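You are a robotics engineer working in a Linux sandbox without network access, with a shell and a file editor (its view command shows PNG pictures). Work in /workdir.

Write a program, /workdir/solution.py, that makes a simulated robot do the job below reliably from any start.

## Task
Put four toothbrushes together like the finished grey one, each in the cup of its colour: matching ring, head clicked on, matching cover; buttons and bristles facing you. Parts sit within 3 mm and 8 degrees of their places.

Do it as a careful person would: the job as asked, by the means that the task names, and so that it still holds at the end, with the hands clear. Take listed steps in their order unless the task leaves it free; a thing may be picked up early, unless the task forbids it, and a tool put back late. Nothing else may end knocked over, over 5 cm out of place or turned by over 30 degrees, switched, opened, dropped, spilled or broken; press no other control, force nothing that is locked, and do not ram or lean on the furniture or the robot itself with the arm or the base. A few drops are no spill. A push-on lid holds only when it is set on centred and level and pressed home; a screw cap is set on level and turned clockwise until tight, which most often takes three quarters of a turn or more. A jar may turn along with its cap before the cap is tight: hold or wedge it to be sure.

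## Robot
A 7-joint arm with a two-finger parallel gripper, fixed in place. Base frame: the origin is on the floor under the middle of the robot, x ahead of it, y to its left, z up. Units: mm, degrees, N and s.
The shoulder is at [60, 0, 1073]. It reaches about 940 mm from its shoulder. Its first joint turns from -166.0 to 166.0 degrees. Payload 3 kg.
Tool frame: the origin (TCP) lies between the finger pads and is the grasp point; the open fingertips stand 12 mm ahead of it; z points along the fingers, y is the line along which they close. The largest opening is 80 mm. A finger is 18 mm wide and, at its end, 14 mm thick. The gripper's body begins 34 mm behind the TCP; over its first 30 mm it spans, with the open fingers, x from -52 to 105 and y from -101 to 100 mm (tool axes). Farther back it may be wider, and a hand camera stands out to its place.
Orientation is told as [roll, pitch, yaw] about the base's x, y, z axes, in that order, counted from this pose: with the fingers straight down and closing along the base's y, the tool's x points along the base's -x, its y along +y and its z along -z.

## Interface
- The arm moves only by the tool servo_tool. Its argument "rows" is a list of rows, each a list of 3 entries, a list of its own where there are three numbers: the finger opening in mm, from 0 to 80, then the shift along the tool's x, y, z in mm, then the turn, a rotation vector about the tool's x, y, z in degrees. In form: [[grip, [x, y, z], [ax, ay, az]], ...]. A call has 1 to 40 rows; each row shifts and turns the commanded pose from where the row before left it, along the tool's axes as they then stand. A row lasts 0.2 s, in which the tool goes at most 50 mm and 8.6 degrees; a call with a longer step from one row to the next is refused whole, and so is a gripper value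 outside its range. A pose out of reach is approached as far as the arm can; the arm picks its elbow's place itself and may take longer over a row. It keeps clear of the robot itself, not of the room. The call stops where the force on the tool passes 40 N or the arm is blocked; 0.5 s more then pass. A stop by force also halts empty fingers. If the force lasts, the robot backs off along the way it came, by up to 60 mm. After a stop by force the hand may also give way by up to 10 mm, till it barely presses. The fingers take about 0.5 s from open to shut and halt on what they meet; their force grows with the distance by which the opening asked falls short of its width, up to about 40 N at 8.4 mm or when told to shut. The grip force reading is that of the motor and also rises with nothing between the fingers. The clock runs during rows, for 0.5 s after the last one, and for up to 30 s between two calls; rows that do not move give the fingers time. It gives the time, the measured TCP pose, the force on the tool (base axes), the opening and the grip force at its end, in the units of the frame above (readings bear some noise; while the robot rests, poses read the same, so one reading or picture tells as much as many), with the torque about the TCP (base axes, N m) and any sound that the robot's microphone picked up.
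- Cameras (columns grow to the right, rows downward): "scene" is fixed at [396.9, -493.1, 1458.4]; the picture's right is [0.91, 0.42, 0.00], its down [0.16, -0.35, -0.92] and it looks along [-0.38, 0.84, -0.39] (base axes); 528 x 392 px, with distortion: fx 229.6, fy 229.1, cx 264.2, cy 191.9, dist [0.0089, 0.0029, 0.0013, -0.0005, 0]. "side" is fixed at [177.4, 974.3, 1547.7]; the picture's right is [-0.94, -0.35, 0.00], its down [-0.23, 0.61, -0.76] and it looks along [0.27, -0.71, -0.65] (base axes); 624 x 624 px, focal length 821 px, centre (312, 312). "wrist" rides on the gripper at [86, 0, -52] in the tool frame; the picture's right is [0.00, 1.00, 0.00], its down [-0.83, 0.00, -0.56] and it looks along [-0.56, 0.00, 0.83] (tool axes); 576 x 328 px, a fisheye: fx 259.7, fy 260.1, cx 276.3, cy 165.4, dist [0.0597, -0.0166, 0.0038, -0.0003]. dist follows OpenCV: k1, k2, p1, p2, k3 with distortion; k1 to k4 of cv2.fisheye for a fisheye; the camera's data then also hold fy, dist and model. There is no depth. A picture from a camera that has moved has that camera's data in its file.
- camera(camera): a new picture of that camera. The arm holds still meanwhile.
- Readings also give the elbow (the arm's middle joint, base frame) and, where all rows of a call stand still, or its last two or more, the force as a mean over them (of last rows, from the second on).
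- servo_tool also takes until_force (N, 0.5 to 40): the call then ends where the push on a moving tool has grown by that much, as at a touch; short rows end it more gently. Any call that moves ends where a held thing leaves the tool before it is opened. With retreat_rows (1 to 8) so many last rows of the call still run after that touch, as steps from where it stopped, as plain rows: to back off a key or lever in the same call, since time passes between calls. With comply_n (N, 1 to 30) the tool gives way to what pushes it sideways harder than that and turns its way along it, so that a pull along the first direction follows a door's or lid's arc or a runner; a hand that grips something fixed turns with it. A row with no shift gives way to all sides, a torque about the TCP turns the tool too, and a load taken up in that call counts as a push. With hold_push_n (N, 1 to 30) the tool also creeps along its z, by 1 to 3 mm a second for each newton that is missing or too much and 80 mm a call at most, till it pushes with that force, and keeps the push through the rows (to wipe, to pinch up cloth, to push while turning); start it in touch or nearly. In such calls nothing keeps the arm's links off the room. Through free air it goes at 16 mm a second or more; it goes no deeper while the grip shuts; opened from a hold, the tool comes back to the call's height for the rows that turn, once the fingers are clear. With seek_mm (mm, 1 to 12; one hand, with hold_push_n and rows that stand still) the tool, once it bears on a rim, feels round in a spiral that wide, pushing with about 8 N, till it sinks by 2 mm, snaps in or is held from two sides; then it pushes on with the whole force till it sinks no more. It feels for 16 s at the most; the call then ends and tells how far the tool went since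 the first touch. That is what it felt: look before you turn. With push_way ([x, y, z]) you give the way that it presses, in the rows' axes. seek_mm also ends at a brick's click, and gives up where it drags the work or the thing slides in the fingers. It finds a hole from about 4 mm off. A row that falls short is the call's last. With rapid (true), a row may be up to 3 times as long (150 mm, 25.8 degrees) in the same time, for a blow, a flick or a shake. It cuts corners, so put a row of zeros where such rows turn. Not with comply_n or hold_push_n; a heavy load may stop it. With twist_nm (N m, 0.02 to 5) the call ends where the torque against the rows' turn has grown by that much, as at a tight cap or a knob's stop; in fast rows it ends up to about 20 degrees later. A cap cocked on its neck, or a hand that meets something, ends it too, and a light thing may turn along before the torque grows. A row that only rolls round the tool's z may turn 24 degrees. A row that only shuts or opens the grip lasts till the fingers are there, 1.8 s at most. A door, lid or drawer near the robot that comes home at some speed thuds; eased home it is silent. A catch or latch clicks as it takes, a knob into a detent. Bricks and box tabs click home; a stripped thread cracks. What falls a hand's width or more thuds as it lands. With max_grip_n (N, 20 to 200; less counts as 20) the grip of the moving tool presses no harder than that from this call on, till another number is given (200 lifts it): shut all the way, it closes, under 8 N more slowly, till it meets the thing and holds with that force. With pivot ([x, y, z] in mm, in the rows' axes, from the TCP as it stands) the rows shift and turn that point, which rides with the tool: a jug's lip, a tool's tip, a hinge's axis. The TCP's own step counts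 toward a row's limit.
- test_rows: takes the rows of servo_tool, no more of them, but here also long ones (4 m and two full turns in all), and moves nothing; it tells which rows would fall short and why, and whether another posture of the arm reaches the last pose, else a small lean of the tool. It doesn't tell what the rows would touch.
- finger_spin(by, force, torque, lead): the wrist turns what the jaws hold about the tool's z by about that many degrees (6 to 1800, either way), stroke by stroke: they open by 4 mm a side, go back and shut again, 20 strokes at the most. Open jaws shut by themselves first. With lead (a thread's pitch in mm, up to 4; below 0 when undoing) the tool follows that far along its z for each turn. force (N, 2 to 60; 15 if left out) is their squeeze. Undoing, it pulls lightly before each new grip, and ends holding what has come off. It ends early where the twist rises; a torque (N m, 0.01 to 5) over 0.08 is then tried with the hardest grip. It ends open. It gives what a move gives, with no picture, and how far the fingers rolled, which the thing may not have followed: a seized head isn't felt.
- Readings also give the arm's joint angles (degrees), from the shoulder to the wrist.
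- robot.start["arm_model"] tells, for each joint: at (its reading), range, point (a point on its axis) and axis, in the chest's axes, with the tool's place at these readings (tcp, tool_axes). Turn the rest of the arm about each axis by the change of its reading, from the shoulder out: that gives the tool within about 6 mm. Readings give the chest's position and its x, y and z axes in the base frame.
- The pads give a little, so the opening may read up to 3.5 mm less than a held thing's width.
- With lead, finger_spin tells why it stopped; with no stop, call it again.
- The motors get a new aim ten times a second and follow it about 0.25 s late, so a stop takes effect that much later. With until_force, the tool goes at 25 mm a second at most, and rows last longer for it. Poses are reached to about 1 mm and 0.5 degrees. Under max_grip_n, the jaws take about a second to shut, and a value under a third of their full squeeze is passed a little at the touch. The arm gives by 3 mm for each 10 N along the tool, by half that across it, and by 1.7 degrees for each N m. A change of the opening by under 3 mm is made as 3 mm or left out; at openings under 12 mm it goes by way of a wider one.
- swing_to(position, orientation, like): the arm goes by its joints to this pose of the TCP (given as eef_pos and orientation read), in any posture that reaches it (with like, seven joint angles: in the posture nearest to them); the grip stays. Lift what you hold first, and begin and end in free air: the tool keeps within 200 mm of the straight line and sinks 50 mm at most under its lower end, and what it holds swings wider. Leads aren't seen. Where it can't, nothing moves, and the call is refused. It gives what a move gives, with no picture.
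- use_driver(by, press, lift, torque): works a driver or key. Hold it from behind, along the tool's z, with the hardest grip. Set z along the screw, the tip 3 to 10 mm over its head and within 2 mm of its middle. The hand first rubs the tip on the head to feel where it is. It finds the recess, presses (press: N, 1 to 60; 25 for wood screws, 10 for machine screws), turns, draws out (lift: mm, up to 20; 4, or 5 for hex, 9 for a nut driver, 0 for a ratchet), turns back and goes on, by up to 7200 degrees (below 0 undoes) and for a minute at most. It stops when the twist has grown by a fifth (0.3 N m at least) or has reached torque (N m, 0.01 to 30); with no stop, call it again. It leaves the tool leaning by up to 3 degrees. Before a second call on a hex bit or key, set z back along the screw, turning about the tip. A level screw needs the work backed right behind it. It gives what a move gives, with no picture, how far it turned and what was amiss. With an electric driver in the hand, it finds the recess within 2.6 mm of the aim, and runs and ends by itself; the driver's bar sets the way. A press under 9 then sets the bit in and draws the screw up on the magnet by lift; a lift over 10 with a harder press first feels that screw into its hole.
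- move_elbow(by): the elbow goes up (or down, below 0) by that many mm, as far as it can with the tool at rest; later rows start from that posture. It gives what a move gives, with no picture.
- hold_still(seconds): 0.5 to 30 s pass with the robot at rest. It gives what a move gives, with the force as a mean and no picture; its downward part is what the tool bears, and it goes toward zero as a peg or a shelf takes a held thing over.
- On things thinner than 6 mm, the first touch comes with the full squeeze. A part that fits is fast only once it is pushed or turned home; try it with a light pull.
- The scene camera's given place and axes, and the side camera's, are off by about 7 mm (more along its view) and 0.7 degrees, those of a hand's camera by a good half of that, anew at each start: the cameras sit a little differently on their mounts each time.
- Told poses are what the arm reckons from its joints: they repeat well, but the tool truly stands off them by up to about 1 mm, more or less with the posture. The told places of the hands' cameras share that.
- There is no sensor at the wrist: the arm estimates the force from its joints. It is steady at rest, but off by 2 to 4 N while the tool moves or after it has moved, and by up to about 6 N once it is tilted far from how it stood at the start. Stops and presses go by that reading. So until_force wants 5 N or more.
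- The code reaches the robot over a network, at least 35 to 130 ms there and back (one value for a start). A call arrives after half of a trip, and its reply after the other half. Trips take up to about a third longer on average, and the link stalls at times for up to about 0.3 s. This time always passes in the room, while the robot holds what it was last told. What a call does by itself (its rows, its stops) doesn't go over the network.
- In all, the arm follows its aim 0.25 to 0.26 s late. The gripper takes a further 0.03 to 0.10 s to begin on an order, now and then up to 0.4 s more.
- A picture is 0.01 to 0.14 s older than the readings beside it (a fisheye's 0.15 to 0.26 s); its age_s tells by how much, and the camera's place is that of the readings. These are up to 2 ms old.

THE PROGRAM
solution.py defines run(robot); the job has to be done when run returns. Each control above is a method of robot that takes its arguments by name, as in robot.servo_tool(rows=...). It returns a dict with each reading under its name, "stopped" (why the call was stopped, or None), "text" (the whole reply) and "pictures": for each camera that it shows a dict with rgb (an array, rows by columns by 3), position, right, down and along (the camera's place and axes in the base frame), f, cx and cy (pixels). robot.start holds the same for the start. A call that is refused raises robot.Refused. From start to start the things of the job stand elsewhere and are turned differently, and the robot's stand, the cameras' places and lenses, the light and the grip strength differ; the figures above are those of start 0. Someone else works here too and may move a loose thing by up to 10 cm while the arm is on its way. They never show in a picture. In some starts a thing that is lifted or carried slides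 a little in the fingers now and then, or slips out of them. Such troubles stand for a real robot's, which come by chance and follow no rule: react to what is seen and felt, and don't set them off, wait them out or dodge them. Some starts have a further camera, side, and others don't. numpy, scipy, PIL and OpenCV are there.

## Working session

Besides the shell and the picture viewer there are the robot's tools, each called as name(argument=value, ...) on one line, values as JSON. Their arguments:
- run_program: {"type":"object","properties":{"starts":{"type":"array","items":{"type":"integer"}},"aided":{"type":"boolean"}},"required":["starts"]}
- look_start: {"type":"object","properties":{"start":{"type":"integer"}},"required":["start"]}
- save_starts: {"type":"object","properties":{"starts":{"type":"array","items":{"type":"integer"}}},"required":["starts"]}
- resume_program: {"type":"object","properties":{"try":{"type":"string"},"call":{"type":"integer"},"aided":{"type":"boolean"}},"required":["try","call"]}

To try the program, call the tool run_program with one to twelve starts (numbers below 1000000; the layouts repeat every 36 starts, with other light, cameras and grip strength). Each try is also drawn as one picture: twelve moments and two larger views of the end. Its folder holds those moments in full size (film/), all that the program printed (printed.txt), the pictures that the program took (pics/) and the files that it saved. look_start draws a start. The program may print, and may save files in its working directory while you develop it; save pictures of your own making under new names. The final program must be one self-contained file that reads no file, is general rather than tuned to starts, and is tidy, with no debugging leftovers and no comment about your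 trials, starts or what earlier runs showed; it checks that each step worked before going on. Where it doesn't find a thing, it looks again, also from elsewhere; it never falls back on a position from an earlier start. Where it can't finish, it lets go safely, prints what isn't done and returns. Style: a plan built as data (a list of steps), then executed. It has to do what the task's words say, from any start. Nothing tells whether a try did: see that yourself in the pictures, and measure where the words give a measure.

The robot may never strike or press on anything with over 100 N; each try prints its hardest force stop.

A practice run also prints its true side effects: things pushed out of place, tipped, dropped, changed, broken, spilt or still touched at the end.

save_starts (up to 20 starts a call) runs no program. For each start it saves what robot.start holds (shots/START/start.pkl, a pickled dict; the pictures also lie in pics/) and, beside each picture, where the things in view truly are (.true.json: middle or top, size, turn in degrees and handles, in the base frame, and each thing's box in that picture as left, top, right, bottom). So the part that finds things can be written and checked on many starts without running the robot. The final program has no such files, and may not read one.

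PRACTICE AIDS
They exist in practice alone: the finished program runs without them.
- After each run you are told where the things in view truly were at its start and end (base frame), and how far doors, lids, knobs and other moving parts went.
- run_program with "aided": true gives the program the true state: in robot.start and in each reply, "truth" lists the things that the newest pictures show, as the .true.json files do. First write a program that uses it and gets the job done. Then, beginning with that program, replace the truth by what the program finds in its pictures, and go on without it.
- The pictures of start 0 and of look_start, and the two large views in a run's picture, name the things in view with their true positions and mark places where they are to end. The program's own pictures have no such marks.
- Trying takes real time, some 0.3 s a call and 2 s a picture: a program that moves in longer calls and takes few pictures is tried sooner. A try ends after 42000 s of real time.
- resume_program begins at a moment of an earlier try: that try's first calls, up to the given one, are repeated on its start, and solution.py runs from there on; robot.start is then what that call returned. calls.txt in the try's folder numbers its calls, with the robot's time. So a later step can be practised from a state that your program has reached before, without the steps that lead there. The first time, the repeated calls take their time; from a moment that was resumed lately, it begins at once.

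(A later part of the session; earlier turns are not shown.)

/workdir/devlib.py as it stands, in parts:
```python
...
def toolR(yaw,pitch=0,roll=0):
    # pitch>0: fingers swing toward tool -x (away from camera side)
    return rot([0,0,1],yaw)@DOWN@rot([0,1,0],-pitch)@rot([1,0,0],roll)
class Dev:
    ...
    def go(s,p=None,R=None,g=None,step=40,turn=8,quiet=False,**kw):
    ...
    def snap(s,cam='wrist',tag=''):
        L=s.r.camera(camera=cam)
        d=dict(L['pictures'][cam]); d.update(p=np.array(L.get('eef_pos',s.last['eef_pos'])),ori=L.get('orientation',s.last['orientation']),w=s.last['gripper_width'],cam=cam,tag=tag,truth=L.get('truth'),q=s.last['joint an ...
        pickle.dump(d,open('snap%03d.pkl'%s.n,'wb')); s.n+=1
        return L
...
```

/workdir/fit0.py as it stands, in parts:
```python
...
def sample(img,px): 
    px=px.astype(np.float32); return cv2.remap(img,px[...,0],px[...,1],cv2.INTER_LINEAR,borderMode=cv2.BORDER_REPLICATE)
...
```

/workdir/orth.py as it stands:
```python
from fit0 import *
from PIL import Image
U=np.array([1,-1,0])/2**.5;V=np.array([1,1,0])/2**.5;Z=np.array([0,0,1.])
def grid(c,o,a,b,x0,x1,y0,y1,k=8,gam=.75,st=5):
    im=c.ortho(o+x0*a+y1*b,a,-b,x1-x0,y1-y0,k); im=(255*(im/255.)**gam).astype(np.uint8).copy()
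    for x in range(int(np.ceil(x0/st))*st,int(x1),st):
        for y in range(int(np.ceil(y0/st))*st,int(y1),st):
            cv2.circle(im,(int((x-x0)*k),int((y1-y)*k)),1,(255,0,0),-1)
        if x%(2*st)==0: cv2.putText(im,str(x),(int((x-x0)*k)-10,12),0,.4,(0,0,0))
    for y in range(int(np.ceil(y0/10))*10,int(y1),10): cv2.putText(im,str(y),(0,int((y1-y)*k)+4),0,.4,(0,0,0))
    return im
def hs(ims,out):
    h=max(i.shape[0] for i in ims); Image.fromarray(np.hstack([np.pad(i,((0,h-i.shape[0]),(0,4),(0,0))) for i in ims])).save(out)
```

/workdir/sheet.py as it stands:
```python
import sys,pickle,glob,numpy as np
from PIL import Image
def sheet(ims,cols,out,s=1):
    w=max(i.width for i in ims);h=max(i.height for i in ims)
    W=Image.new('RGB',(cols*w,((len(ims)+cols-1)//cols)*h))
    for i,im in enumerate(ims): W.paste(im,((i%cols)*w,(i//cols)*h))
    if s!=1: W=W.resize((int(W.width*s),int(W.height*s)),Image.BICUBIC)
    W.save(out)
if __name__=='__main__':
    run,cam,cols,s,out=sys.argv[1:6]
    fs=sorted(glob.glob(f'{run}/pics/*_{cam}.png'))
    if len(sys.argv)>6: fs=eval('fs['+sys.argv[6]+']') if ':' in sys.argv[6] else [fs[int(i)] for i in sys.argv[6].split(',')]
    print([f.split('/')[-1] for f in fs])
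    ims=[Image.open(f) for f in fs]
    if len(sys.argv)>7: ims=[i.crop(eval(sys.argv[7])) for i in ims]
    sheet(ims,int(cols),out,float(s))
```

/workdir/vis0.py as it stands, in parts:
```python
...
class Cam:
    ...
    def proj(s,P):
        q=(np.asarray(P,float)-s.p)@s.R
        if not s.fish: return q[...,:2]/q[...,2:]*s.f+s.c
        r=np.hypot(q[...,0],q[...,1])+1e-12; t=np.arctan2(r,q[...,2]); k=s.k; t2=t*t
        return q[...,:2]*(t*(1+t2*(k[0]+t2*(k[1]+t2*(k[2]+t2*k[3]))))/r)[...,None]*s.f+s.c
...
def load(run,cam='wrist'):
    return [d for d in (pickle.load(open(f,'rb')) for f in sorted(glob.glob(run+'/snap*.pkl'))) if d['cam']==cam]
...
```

View /workdir/v/a.png

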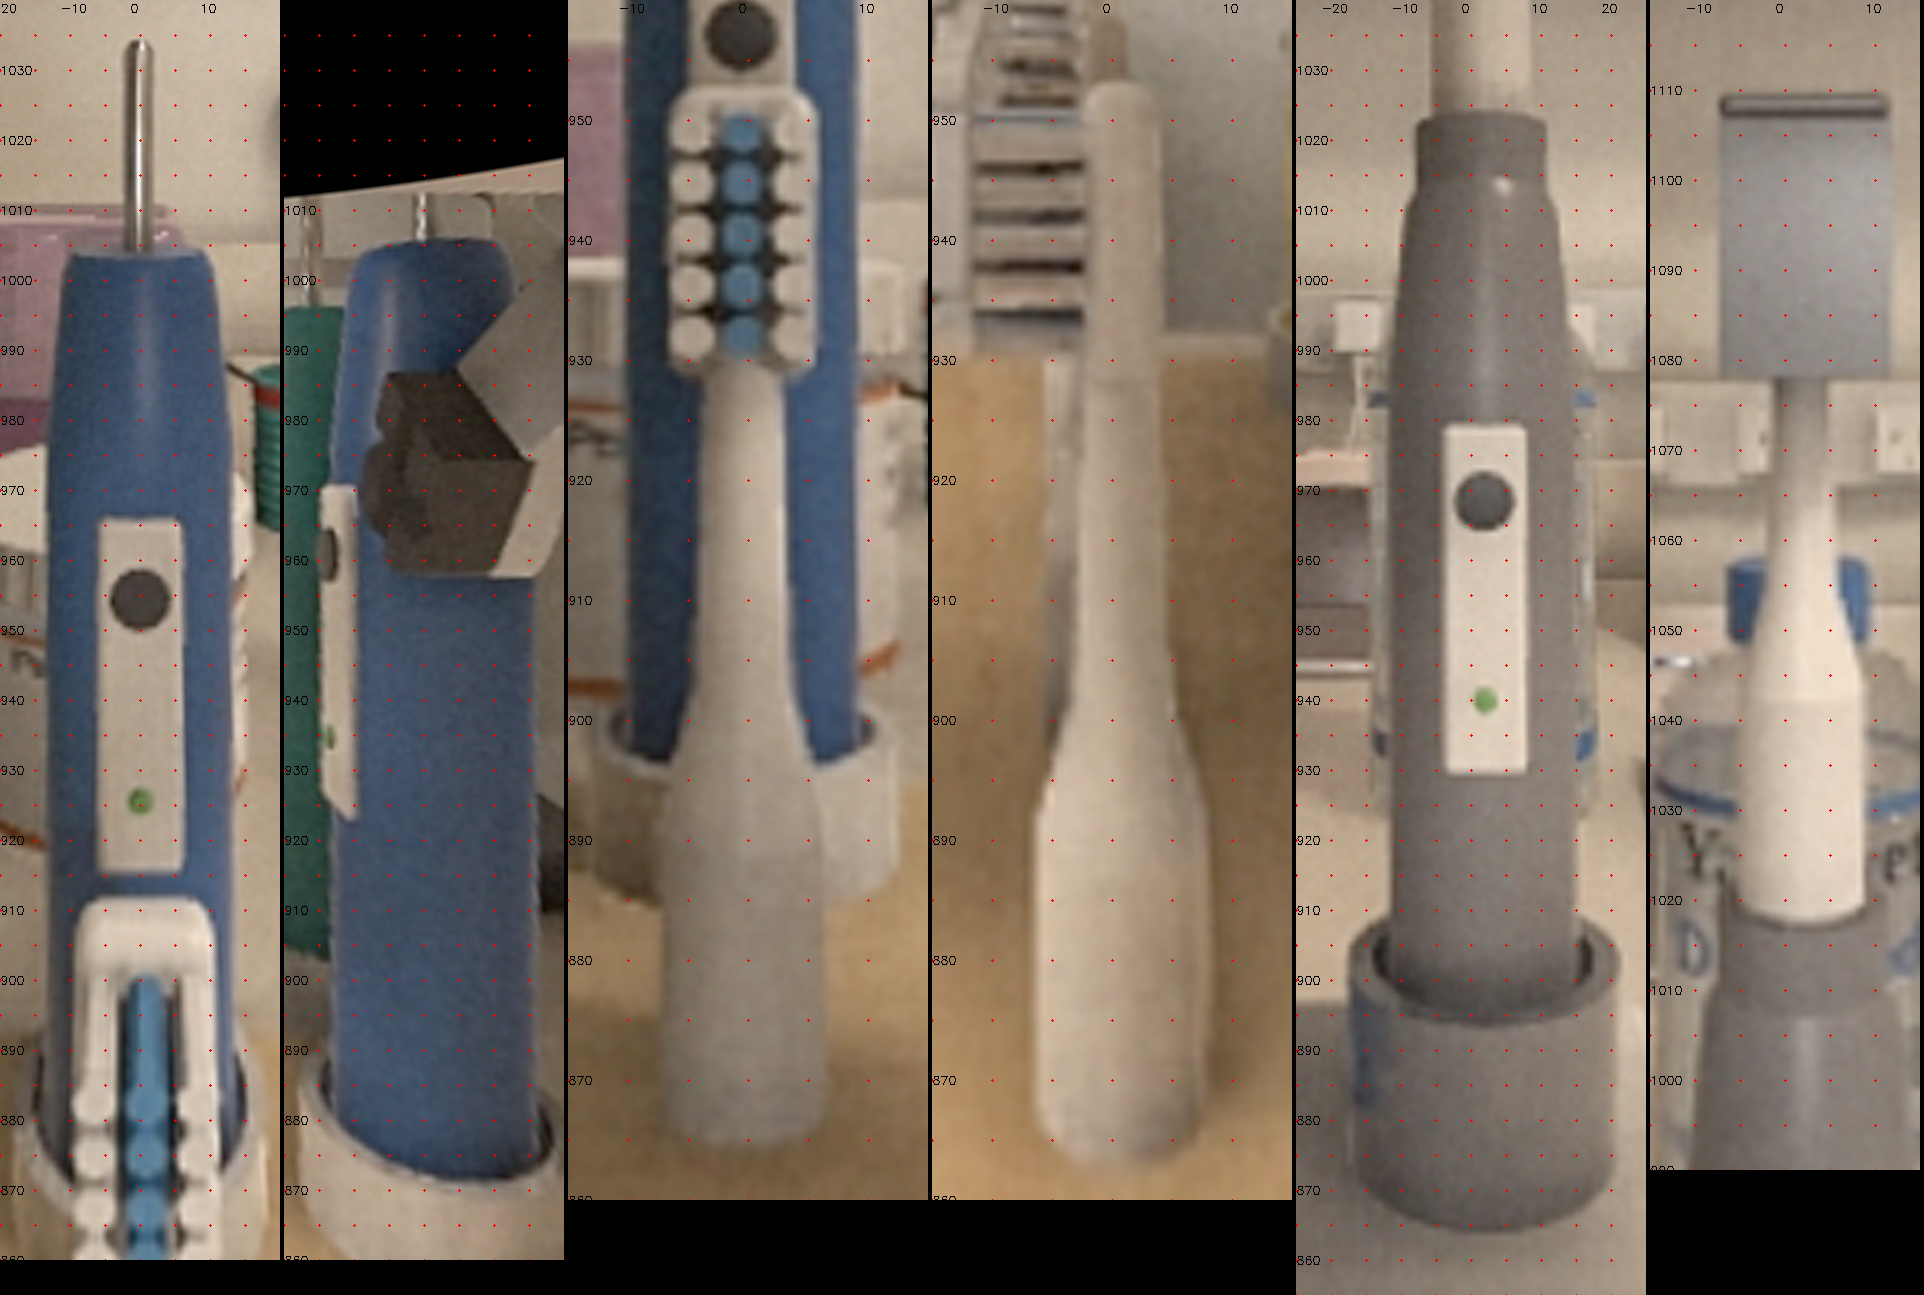

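```bash
cd /workdir
python3 - <<'E'
from orth import *
np.set_printoptions(suppress=True,linewidth=150)
D=load('runs/006_start3'); m=np.load('m3.npy'); C=[Cam(d,m) for d in D]
O=np.array([404,587,0.]);P=lambda u,v,z:O+u*U+v*V+z*Z
a=[grid(C[k],P(0,0,902),U,V,220,400,-125,-35,5) for k in (34,33,32)]
# fingers in the tool frame
E=load('runs/004_start3')
Rc=Rot.from_rotvec([-0.46746,-0.46874,1.5197]).as_matrix(); print(Rc)
def toolcam(rgb):
    d=dict(D[0]); d.update(rgb=rgb,position=[87.2,-.72,-52.6],right=Rc[:,0],down=Rc[:,1],along=Rc[:,2]); return Cam(d,m)
med=np.median([d['rgb'] for d in D],0).astype(np.uint8)
X,Y,Zt=np.eye(3)
b=[grid(toolcam(med),X*8.75,Y,Zt,-70,70,-25,20,7,.55),grid(toolcam(E[8]['rgb']),X*8.75,Y,Zt,-35,35,-25,20,14,.55),grid(toolcam(med),-X*8.75,Y,Zt,-70,70,-25,20,7,.55)]
print(toolcam(med).p)
hs([np.vstack(a),np.vstack(b)],'v/a.png')
E
```

```text
[[-0.00029679 -0.82667864 -0.56267427]
 [ 0.99999967  0.00017715 -0.00078773]
 [ 0.00075088 -0.56267432  0.82667832]]
[ 85.5316696    0.95464206 -59.54449284]
```

View /workdir/v/a.png

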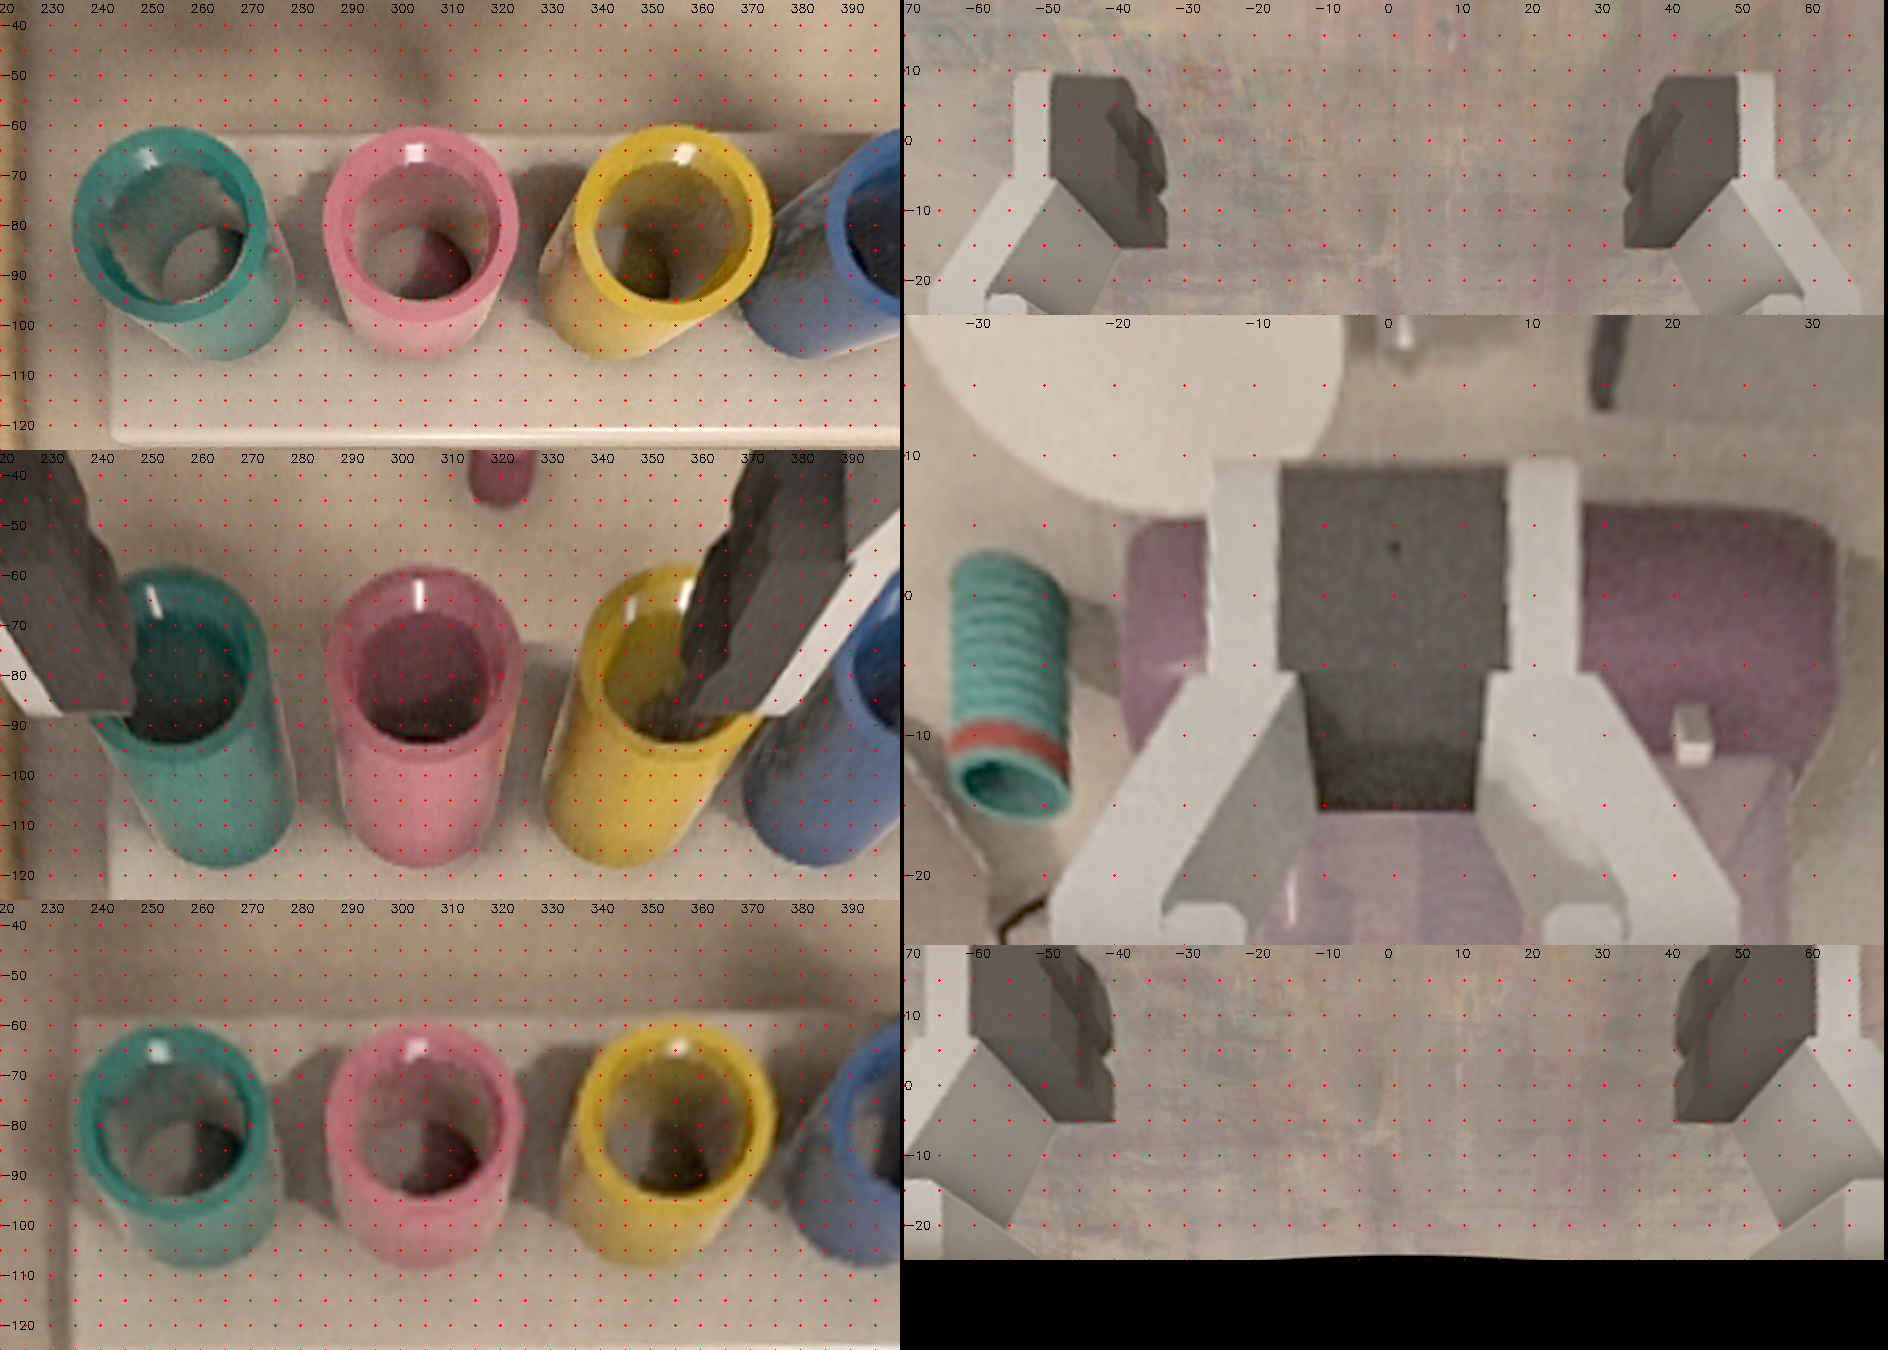

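```bash
cd /workdir; cat > fing.py <<'E'
from orth import *
np.set_printoptions(suppress=True,linewidth=150)
D=load('runs/006_start3'); m=np.load('m3.npy')
E=load('runs/004_start3')
Rc=Rot.from_rotvec([-0.46746,-0.46874,1.5197]).as_matrix()
def toolcam(rgb):
    d=dict(D[0]); d.update(rgb=rgb,position=[87.2,-.72,-52.6],right=Rc[:,0],down=Rc[:,1],along=Rc[:,2]); return Cam(d,m)
med=np.median([d['rgb'] for d in D],0)
def cross(c,p,d,along):
    t=np.linspace(-1.5,1.5,61); s=np.linspace(-1,1,9)
    off=0
    for it in range(3):
        P=np.array(p)+(t+off)[:,None,None]*np.array(d)+s[None,:,None]*np.array(along)
        v=sample(c.rgb.astype(np.float32).mean(2),c.proj(P)).mean(1); a=(v-v[-8:].mean())/(v[:8].mean()-v[-8:].mean()); off+=(a.mean()-.5)*3.05
    return round(float(np.dot(p,d)+off),2)
for rgb,w in [(med,79.9)]+[(E[i]['rgb'],E[i]['w']) for i in (5,6,7,8)]:
    c=toolcam(rgb);h=w/2
    print(w,'pad/finger',[round(cross(c,[8.75,s*(h+8.8),2],[0,s,0],[0,0,5])-h,2) for s in (-1,1)],'tip',[cross(c,[8.75,s*(h+4.5),9.3],[0,0,1],[0,2.5,0]) for s in (-1,1)],'far',[cross(c,[-8.75,s*(h+4),-5.3],[0,0,1],[0,2,0]) for s in (-1,1)],'farinner',[round(cross(c,[-8.75,s*(h),-3],[0,s,0],[0,0,1])-h,2) for s in (-1,1)])
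E
python3 fing.py
```

```text
79.9 pad/finger [9.43, 9.41] tip [9.45, 9.34] far [-5.46, -5.46] farinner [0.06, -0.02]
79.9 pad/finger [9.52, 9.42] tip [9.51, 9.33] far [-5.44, -5.47] farinner [-0.18, 0.11]
40.1 pad/finger [9.41, 9.35] tip [9.48, 9.39] far [-5.41, -5.47] farinner [0.19, 0.15]
20.1 pad/finger [9.4, 9.29] tip [9.47, 9.45] far [-5.47, -5.5] farinner [0.13, 0.23]
0.0 pad/finger [8.39, 8.22] tip [9.57, 9.5] far [-5.48, -5.49] farinner [-0.4, 0.4]
```

```bash
cd /workdir
cat > exp.py <<'E'
def run(robot):
    import sys; sys.stdout=open('log.txt','w',buffering=1)
    d=Dev(robot)
    U=np.array([1,-1,0])/2**.5;V=np.array([1,1,0])/2**.5;Z=np.array([0,0,1.])
    O=np.array([404,587,0.])
    P=lambda u,v,z:O+u*U+v*V+z*Z
    def mv(p,R=None,g=None,top=1200):
        d.go(np.r_[d.p[:2],top],quiet=True); d.go(np.r_[p[:2],top],R,g,quiet=True); d.go(p,quiet=True)
    def sn(): robot.hold_still(seconds=.5); d.snap()
    def snd(L):
        for k in L:
            if k not in robot.start and 'joints allow' not in k: print('     *',k,L[k])
    for hu,cu,y in ((112,254.7,45),(56,304.7,45),(0,354.7,-45)):
        print('handle')
        mv(P(hu,0,1045),toolR(y),45); d.go(P(hu,0,1002),step=10,until_force=10); d.go(g=0); sn(); d.go(P(hu,0,1030),step=5); sn()
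        mv(P(cu,-79.8,1045)); sn(); snd(d.go(P(cu,-79.8,1000),step=3,until_force=8)); sn(); d.go(g=45); d.go(d.p+40*Z); sn()
    print('ring')
    mv(np.array([401.8,420.9,900]),toolR(45),35); d.go([401.8,420.9,870],step=2,until_force=6); d.go([401.8,420.9,881.5]); sn(); d.go(g=0); sn()
    mv(P(254.7,-79.8,1058)); sn(); snd(d.go(P(254.7,-79.8,1015),step=2,until_force=6)); sn(); d.go(g=35); d.go(d.p+40*Z); sn()
    print('head')
    mv(P(0,-51.3,970),toolR(45),35); d.go(P(0,-51.3,944),step=5); sn(); d.go(g=0); sn(); snd(d.go(P(0,-51.3,950),step=2));d.go(P(0,-51.3,990),step=5); sn()
    mv(P(254.7,-79.8,1120)); sn()
    for z in (1110,1100,1097,1095,1093,1091,1089,1087,1085): snd(d.go(P(254.7,-79.8,z),step=2,until_force=25))
    sn(); d.go(P(254.7,-79.8,1094)); d.go(g=35); d.go(d.p+40*Z); sn(); d.snap('side')
    print('cover')
    mv(np.array([306.4,385.3,910]),toolR(-17.8),35); d.go([306.4,385.3,884],step=5); sn(); d.go(g=0); sn()
    mv(P(254.7,-84.3,1132),toolR(45)); sn()
    for z in (1124,1120,1112,1106,1103,1101,1099): snd(d.go(P(254.7,-84.3,z),step=2,until_force=15))
    sn(); d.go(g=35); d.go(d.p+40*Z); sn(); d.snap('side')
    mv(P(0,-60,990),toolR(45)); sn()
E
cat devlib.py exp.py > solution.py
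```

```text
(no output)
```

run_program(starts=[3], aided=true)

```text
start 3: the program ran to its end; ended at 179 s after 156 calls; force stops 0; side effects: none; picture: runs/007_start3/film.png
truly, at the start (base frame, mm): toothbrush handle middle [484.0, 508.0, 950.0], turned -45.0 degrees; marker ring middle [401.0, 421.0, 872.0], turned -150.0 degrees; bristle cover middle [306.0, 385.0, 874.0], turned 72.0 degrees; toothbrush handle middle [444.0, 547.0, 950.0], turned -45.0 degrees; marker ring middle [652.0, 371.0, 864.0], turned 60.0 degrees; bristle cover middle [407.0, 307.0, 874.0], turned -110.0 degrees; toothbrush handle middle [404.0, 587.0, 950.0], turned -45.0 degrees; marker ring middle [526.0, 211.0, 864.0], turned 101.0 degrees; bristle cover middle [349.0, 350.0, 874.0], turned -98.0 degrees; toothbrush handle middle [523.0, 468.0, 950.0], turned -45.0 degrees; marker ring middle [258.0, 500.0, 864.0], turned -176.0 degrees; bristle cover middle [292.0, 454.0, 882.0], turned 160.0 degrees; brush head middle [366.0, 548.0, 910.0], turned -45.0 degrees; brush head middle [405.0, 509.0, 910.0], turned -45.0 degrees; brush head middle [445.0, 469.0, 910.0], turned -45.0 degrees; brush head middle [485.0, 430.0, 910.0], turned -45.0 degrees
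truly, at the end (base frame, mm): toothbrush handle middle [526.0, 350.0, 958.0], turned -45.0 degrees; marker ring middle [526.0, 350.0, 1015.0], turned -151.0 degrees; bristle cover middle [524.0, 346.0, 1092.0], turned 135.0 degrees; toothbrush handle middle [562.0, 315.0, 958.0], turned -42.0 degrees; marker ring middle [652.0, 371.0, 864.0], turned 60.0 degrees; bristle cover middle [407.0, 307.0, 874.0], turned -110.0 degrees; toothbrush handle middle [597.0, 279.0, 958.0], turned -45.0 degrees; marker ring middle [526.0, 211.0, 864.0], turned 101.0 degrees; bristle cover middle [349.0, 350.0, 874.0], turned -98.0 degrees; toothbrush handle middle [523.0, 468.0, 950.0], turned -45.0 degrees; marker ring middle [258.0, 500.0, 864.0], turned -176.0 degrees; bristle cover middle [292.0, 454.0, 882.0], turned 160.0 degrees; brush head middle [525.0, 348.0, 1062.0], turned -45.0 degrees; brush head middle [405.0, 509.0, 910.0], turned -45.0 degrees; brush head middle [445.0, 469.0, 910.0], turned -45.0 degrees; brush head middle [485.0, 430.0, 910.0], turned -45.0 degrees
```

```bash
cd /workdir; cat runs/007_start3/log.txt | sed 's/  */ /g; s/None \[\] .*//; s/^go \[[^ ]* *[^ ]* *[^ ]* /z /' | cut -c1-230; python3 sheet.py runs/007_start3 wrist 10 1.6 v/a.png : "(216,40,336,328)"
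```

```text
handle
z 1002. ] err [ 0.3 -0. -0.6] [-0.14 -0. 0. ] F [0.6, 1.2, -1.0] w 44.9 0.0 t 6.7 
z 1002. ] err [ 0.2 -0. -0.6] [-0.14 -0. 0. ] F [0.5, 1.3, -0.8] w 21.8 31.3 t 7.7 
z 1030. ] err [ 0.2 -0.5 -0.4] [-0.14 -0. 0. ] F [-0.4, 1.2, -2.2] w 21.8 31.2 t 10.6 
z 1000. ] err [-0.17 -0.47 9.4 ] [-0.14 -0. 0. ] F [-0.4, -0.5, 1.5] w 21.8 31.1 t 21.2 stopped in row 15: the force on the tool changed by as much as was asked; the commanded pose now lies on the row's line, as far along as the t
 : [160.1, 91.2, 1370.0] | joints allow a turn about the tool's z of: [130.0, -200.0] | 
 * stopped in row 15 the force on the tool changed by as much as was asked; the commanded pose now lies on the row's line, as far along as the tool got
z 1009.4] err [0. 0. 0.] [0. 0. 0.] F [-0.1, -0.3, 0.5] w 44.9 0.0 t 23.4 
z 1049.4] err [-0.5 -0.2 -0.8] [0. 0. 0.] F [-1.4, 0.2, -0.4] w 44.9 0.0 t 24.3 
handle
z 1002. ] err [-0.1 1.1 -0.2] [-0.14 -0. 0. ] F [0.0, 0.5, 1.0] w 44.9 0.0 t 33.8 
z 1002. ] err [-0.2 1.2 -0.1] [ 0. 0.14 -0. ] F [-0.2, 1.2, 0.3] w 21.8 31.2 t 34.8 
z 1030. ] err [-0.6 0.6 -0.2] [-0.14 -0. 0. ] F [0.0, -0.5, -2.9] w 21.8 30.8 t 37.7 
z 1000. ] err [-0.03 1.38 10. ] [-0. 0.14 0.1 ] F [-1.4, -0.6, 1.2] w 21.8 30.7 t 48.5 stopped in row 14: the force on the tool changed by as much as was asked; the commanded pose now lies on the row's line, as far along as the to
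 : [172.9, 89.0, 1365.8] | joints allow a turn about the tool's z of: [140.0, -190.0] | 
 * stopped in row 14 the force on the tool changed by as much as was asked; the commanded pose now lies on the row's line, as far along as the tool got
z 1010. ] err [-0.3 -0.3 0. ] [0. 0. 0.] F [-0.1, 0.5, 0.6] w 44.5 0.1 t 50.7 
z 1050. ] err [-0.5 -0.2 0. ] [ 0. -0.14 0. ] F [0.8, -0.1, 0.5] w 44.9 0.1 t 51.5 
handle
z 1002.] err [-0.2 -1. -0.4] [ 0.14 -0. -0. ] F [0.8, 0.9, 0.0] w 44.9 0.1 t 60.7 
z 1002.] err [-0.3 -1. -0.2] [0.07 0.07 0. ] F [0.5, 0.6, 0.4] w 22.1 31.3 t 62.2 
z 1030.] err [-0.6 -0.3 0.4] [0.07 0.07 0. ] F [0.3, 0.2, -1.8] w 22.1 31.0 t 65.1 
z 1000. ] err [-0.48 -0.96 9.5 ] [ 0.07 -0.07 0. ] F [0.6, -0.4, 0.2] w 22.1 30.9 t 76.5 stopped in row 15: the force on the tool changed by as much as was asked; the commanded pose now lies on the row's line, as far along as the 
 : [185.1, 92.0, 1361.1] | joints allow a turn about the tool's z of: [50.0, -280.0] | 
 * stopped in row 15 the force on the tool changed by as much as was asked; the commanded pose now lies on the row's line, as far along as the tool got
z 1009.5] err [0. 0. 0.1] [0. 0. 0.] F [0.5, -0.7, 0.0] w 44.9 0.0 t 78.6 
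z 1049.5] err [-0.7 -0.4 0.3] [0. 0. 0.] F [0.0, 0.2, -0.2] w 44.9 0.0 t 79.4 
ring
z ] err [ 0.3 -0.2 11. ] [-0.07 0.07 -0.1 ] F [-0.4, 0.9, 1.6] w 35.0 0.0 t 90.1 stopped in row 12: the force on the tool changed by as much as was asked; the commanded pose now lies on the row's line, as far along as the tool got
 : [154.9, 136.9, 1354.1] | joints allow a turn about the tool's z of: [150.0, -250.0] | 
z err [-0.4 0.5 -0.4] [-0.07 -0.07 0. ] F [-0.3, 1.7, 0.9] w 35.0 0.0 t 90.9 
z err [-0.3 0.4 -0.4] [-0.07 -0.07 0. ] F [-0.5, 1.6, 1.2] w 17.3 31.6 t 93.0 
z 1015. ] err [0.23 0.53 9.3 ] [-0.07 -0.07 0. ] F [0.1, 0.7, 1.4] w 17.3 31.4 t 104.8 stopped in row 20: the force on the tool changed by as much as was asked; the commanded pose now lies on the row's line, as far along as the to
 : [157.0, 88.0, 1372.0] | joints allow a turn about the tool's z of: [130.0, -200.0] | 
 * stopped in row 20 the force on the tool changed by as much as was asked; the commanded pose now lies on the row's line, as far along as the tool got
z 1024.3] err [-0.4 -0.3 0. ] [0. 0. 0.] F [-0.4, 0.2, 0.0] w 35.4 0.0 t 106.9 
z 1064.3] err [-0.7 -0.8 0. ] [0. 0. 0.] F [1.2, 0.4, -1.0] w 35.4 0.1 t 107.7 
head
z ] err [-0.43 0.27 0.2 ] [-0.14 0. -0.1 ] F [-0.4, 0.5, 1.3] w 35.4 0.0 t 115.9 
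z ] err [-0.53 0.17 0.2 ] [-0.14 0. -0.1 ] F [-0.6, 0.6, 1.2] w 11.9 31.3 t 118.0 
z ] err [-0.83 -0.43 0.5 ] [-0.14 0. -0.1 ] F [0.0, -0.2, 0.3] w 12.2 0.4 t 120.4 
z ] err [-0.73 -0.63 0.8 ] [-0.14 0. -0.1 ] F [-0.7, 1.2, -0.6] w 11.2 31.4 t 122.6 
z 1110. ] err [-1.17 -0.67 1.2 ] [-0.07 0.07 0.1 ] F [-0.7, 0.2, 3.1] w 11.2 31.3 t 131.3 
z 1100. ] err [-1.07 -0.37 7.5 ] [ 0.21 -0.21 0.1 ] F [-1.3, -0.4, 13.4] w 11.2 30.9 t 132.9 
z 1097. ] err [-0.67 -0.57 5.3 ] [ 0.07 -0.07 0.1 ] F [-0.6, -1.0, 10.3] w 11.6 31.0 t 133.9 
 * heard snap
z 1095. ] err [-0.47 -0.47 7.3 ] [ 0.14 -0.14 0.1 ] F [-1.0, -1.2, 14.3] w 11.2 31.3 t 134.7 
z 1093. ] err [-0.77 -0.67 9.2 ] [ 0.28 -0.28 0.1 ] F [-0.3, -0.9, 16.8] w 11.2 31.1 t 135.5 
z 1091. ] err [-0.27 -0.17 11.2 ] [ 0.28 -0.28 0.1 ] F [-0.9, -1.0, 20.0] w 11.2 30.9 t 136.2 
z 1089. ] err [-0.17 -0.17 13.1 ] [ 0.42 -0.42 0.1 ] F [-1.0, -1.1, 23.2] w 11.2 30.6 t 137.0 
z 1087. ] err [ 0.03 0.33 14.9 ] [ 0.57 -0.57 0.1 ] F [-0.7, -0.9, 25.7] w 11.6 30.5 t 137.8 
z 1085. ] err [-0.17 0.23 16.7 ] [ 0.71 -0.71 0.1 ] F [-1.1, -1.3, 29.8] w 11.6 30.8 t 138.6 
z 1094. ] err [-0.27 -0.07 7.6 ] [ 0.42 -0.42 0.1 ] F [1.4, -0.8, 12.5] w 11.2 30.6 t 140.5 
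z 1094. ] err [-0.37 0.13 7.8 ] [ 0.42 -0.42 0.1 ] F [0.1, 0.5, -0.9] w 35.4 0.1 t 141.9 
z 1134. ] err [-1.07 -1.17 -0.1 ] [ 0.07 -0.07 0.1 ] F [0.7, 1.5, 1.3] w 35.4 0.1 t 142.7 
cover
z ] err [-1. -0.3 0.6] [0.19 0.26 0.1 ] F [-0.3, 0.3, -1.1] w 35.4 0.1 t 151.2 
z ] err [-1. -0.3 0.7] [0.16 0.16 0.1 ] F [-0.3, 0.5, -0.9] w 17.3 31.1 t 153.4 
z 1124. ] err [-0.59 -1.49 0.5 ] [ 0.07 0.07 -0.1 ] F [-0.2, 0.4, 0.3] w 17.3 30.7 t 162.5 
z 1120. ] err [-0.79 -1.19 0.5 ] [ 0.14 0.14 -0.1 ] F [-0.6, 0.4, -0.4] w 17.3 30.6 t 163.5 
z 1112. ] err [-0.79 -1.69 0.8 ] [ 0.14 0.14 -0.1 ] F [-0.7, 0.6, 0.9] w 17.3 31.1 t 164.9 
z 1106. ] err [-0.69 -1.59 0.8 ] [ 0.14 0.14 -0.1 ] F [-0.1, 1.5, 0.3] w 17.3 31.1 t 166.1 
z 1103. ] err [-0.99 -1.59 1.1 ] [ 0.14 0.14 -0.1 ] F [0.2, -0.1, 1.2] w 17.3 31.3 t 167.0 
z 1101. ] err [-0.79 -1.49 1.8 ] [ 0.14 -0. -0.1 ] F [0.2, 0.2, 3.4] w 17.3 31.0 t 167.8 
z 1099. ] err [-0.69 -1.39 3.8 ] [ 0.21 -0.07 -0.1 ] F [0.6, 0.0, 7.3] w 17.3 30.5 t 168.6 
z 1099. ] err [-0.79 -1.49 3.7 ] [ 0.07 0.07 -0.1 ] F [0.5, 0.1, 0.2] w 35.4 0.0 t 171.1 
z 1139. ] err [-0.89 -1.49 0.8 ] [ 0.07 0.07 -0.1 ] F [-0.5, 0.0, -0.5] w 35.4 0.1 t 171.9 
['000_wrist.png', '008_wrist.png', '011_wrist.png', '018_wrist.png', '021_wrist.png', '026_wrist.png', '035_wrist.png', '038_wrist.png', '044_wrist.png', '048_wrist.png', '052_wrist.png', '061_wrist.png', '065_wrist.png', '071_wrist.png', '075_wrist.png', '079_wrist.png', '088_wrist.png', '091_wrist.png', '097_wrist.png', '101_wrist.png', '105_wrist.png', '112_wrist.png', '116_wrist.png', '120_wrist.png', '126_wrist.png', '138_wrist.png', '144_wrist.png', '152_wrist.png', '155_wrist.png', '161_wrist.png', '171_wrist.png', '175_wrist.png', '182_wrist.png']
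```

View /workdir/v/a.png

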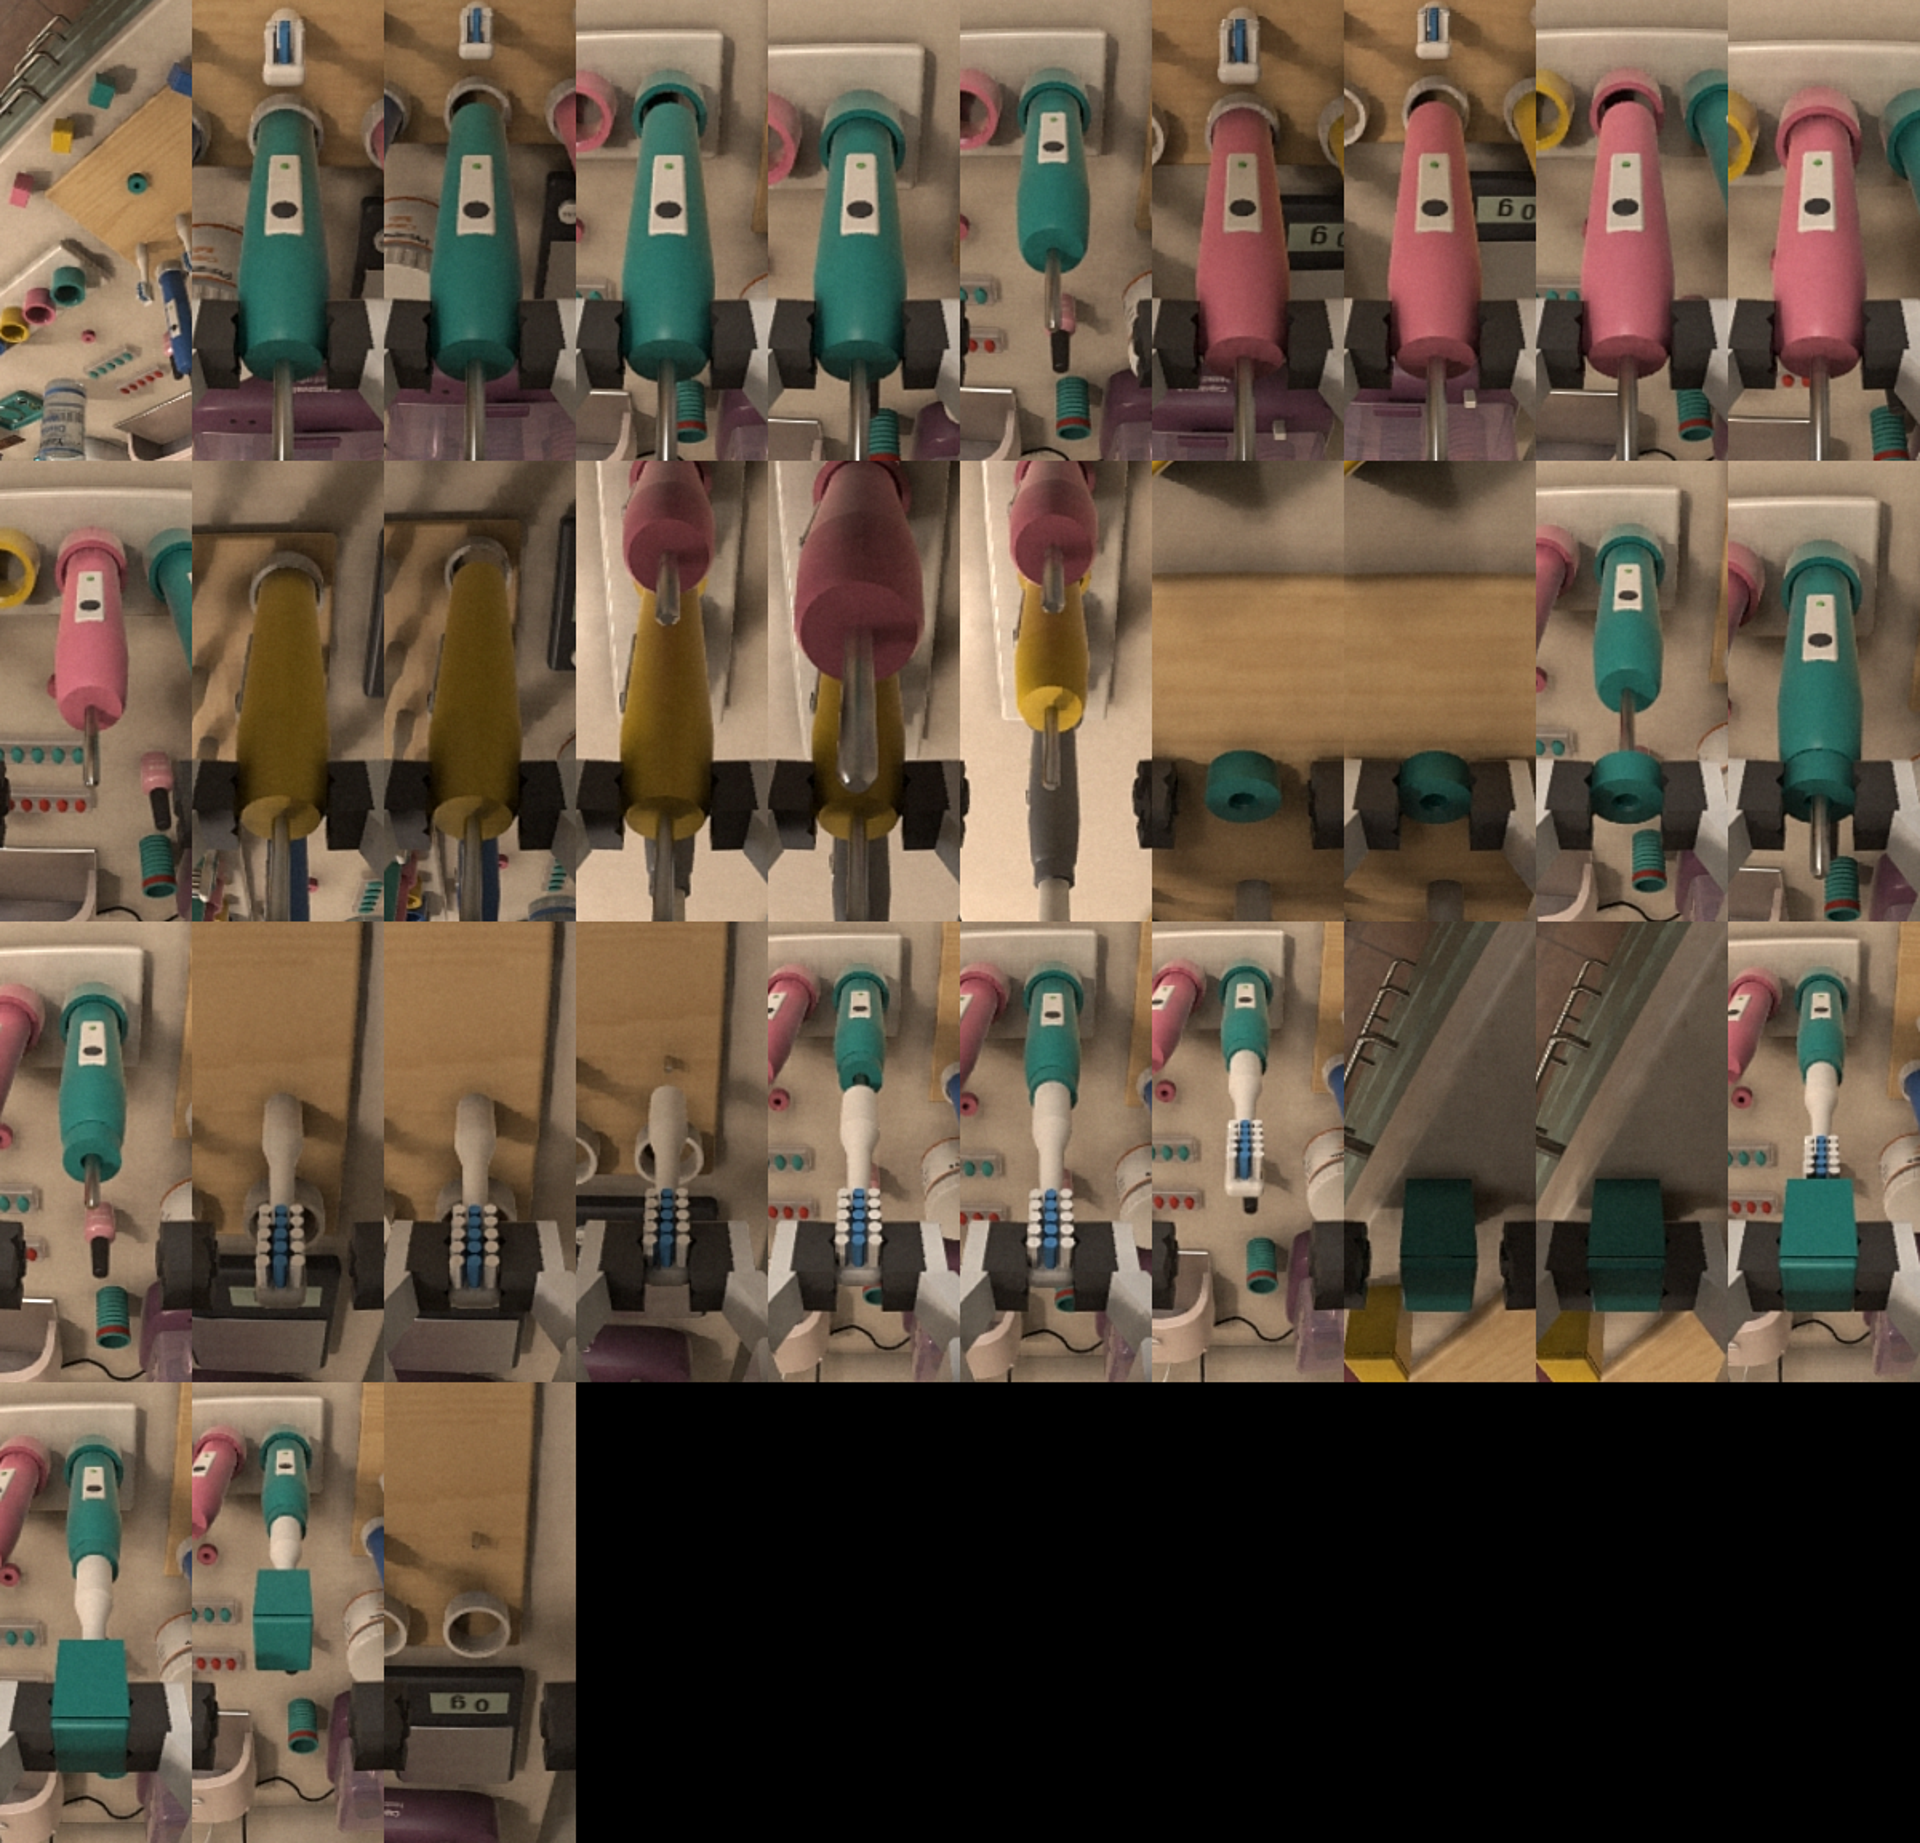

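```bash
cd /workdir
cat > exp.py <<'E'
def run(robot):
    import sys; sys.stdout=open('log.txt','w',buffering=1)
    d=Dev(robot)
    T=robot.start['truth']
    if isinstance(T,dict): T=T['things']
    H=sorted(set(tuple(t['centre']) for t in T if t['name']=='toothbrush handle'))
    O=np.r_[H[0][:2],0.];U=np.r_[np.array(H[-1][:2])-O[:2],0];U/=np.linalg.norm(U);Z=np.array([0,0,1.]);V=np.cross(Z,U)
    P=lambda u,v,z:O+u*U+v*V+z*Z
    def sn(tag): robot.hold_still(seconds=.5); d.snap(tag=tag)
    d.go(np.r_[d.p[:2],1170])
    for u,v,y in [(0,-260,30),(130,-280,45),(260,-280,45),(400,-260,60),(400,-150,60),(270,-130,45),(140,-130,45),(10,-130,30),(-40,-20,-20),(100,-10,0),(250,-20,60),(380,-20,110),(300,70,170),(130,80,200)]:
        R=toolR(y); d.go(P(u,v,1200)-R@[87,0,-53],R); sn('survey')
    seen=set()
    for t in T:
        if t['tilt']>5 and tuple(t['centre']) not in seen:
            seen.add(tuple(t['centre'])); c=np.array(t['centre']); v=(c-O)@V
            for y in (-30,30,90,150,200):
                R=toolR(y); d.go(np.r_[d.p[:2],max(d.p[2],1150 if y==-30 else 0)]); 
                if y==-30: d.go(np.r_[c[:2],1150],R)
                d.go(np.r_[c[:2],970 if v<-130 else 1055],R); sn('odd%d'%len(seen))
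    d.go(np.r_[d.p[:2],1200])
    s=robot.start['pictures']['side']
    if abs(O[0]-423)<1 and abs(O[1]-550)<1:
        p=s['position']+s['along']*420; p[2]=max(p[2]-60,1160); a=np.degrees(np.arctan2(s['along'][1],s['along'][0])); print(p,a)
        for y in (a-90,a,a-180): d.go(p,toolR(y),30); robot.hold_still(seconds=.5); d.go(); d.snap('side')
E
cat devlib.py exp.py > solution.py
```

```text
(no output)
```

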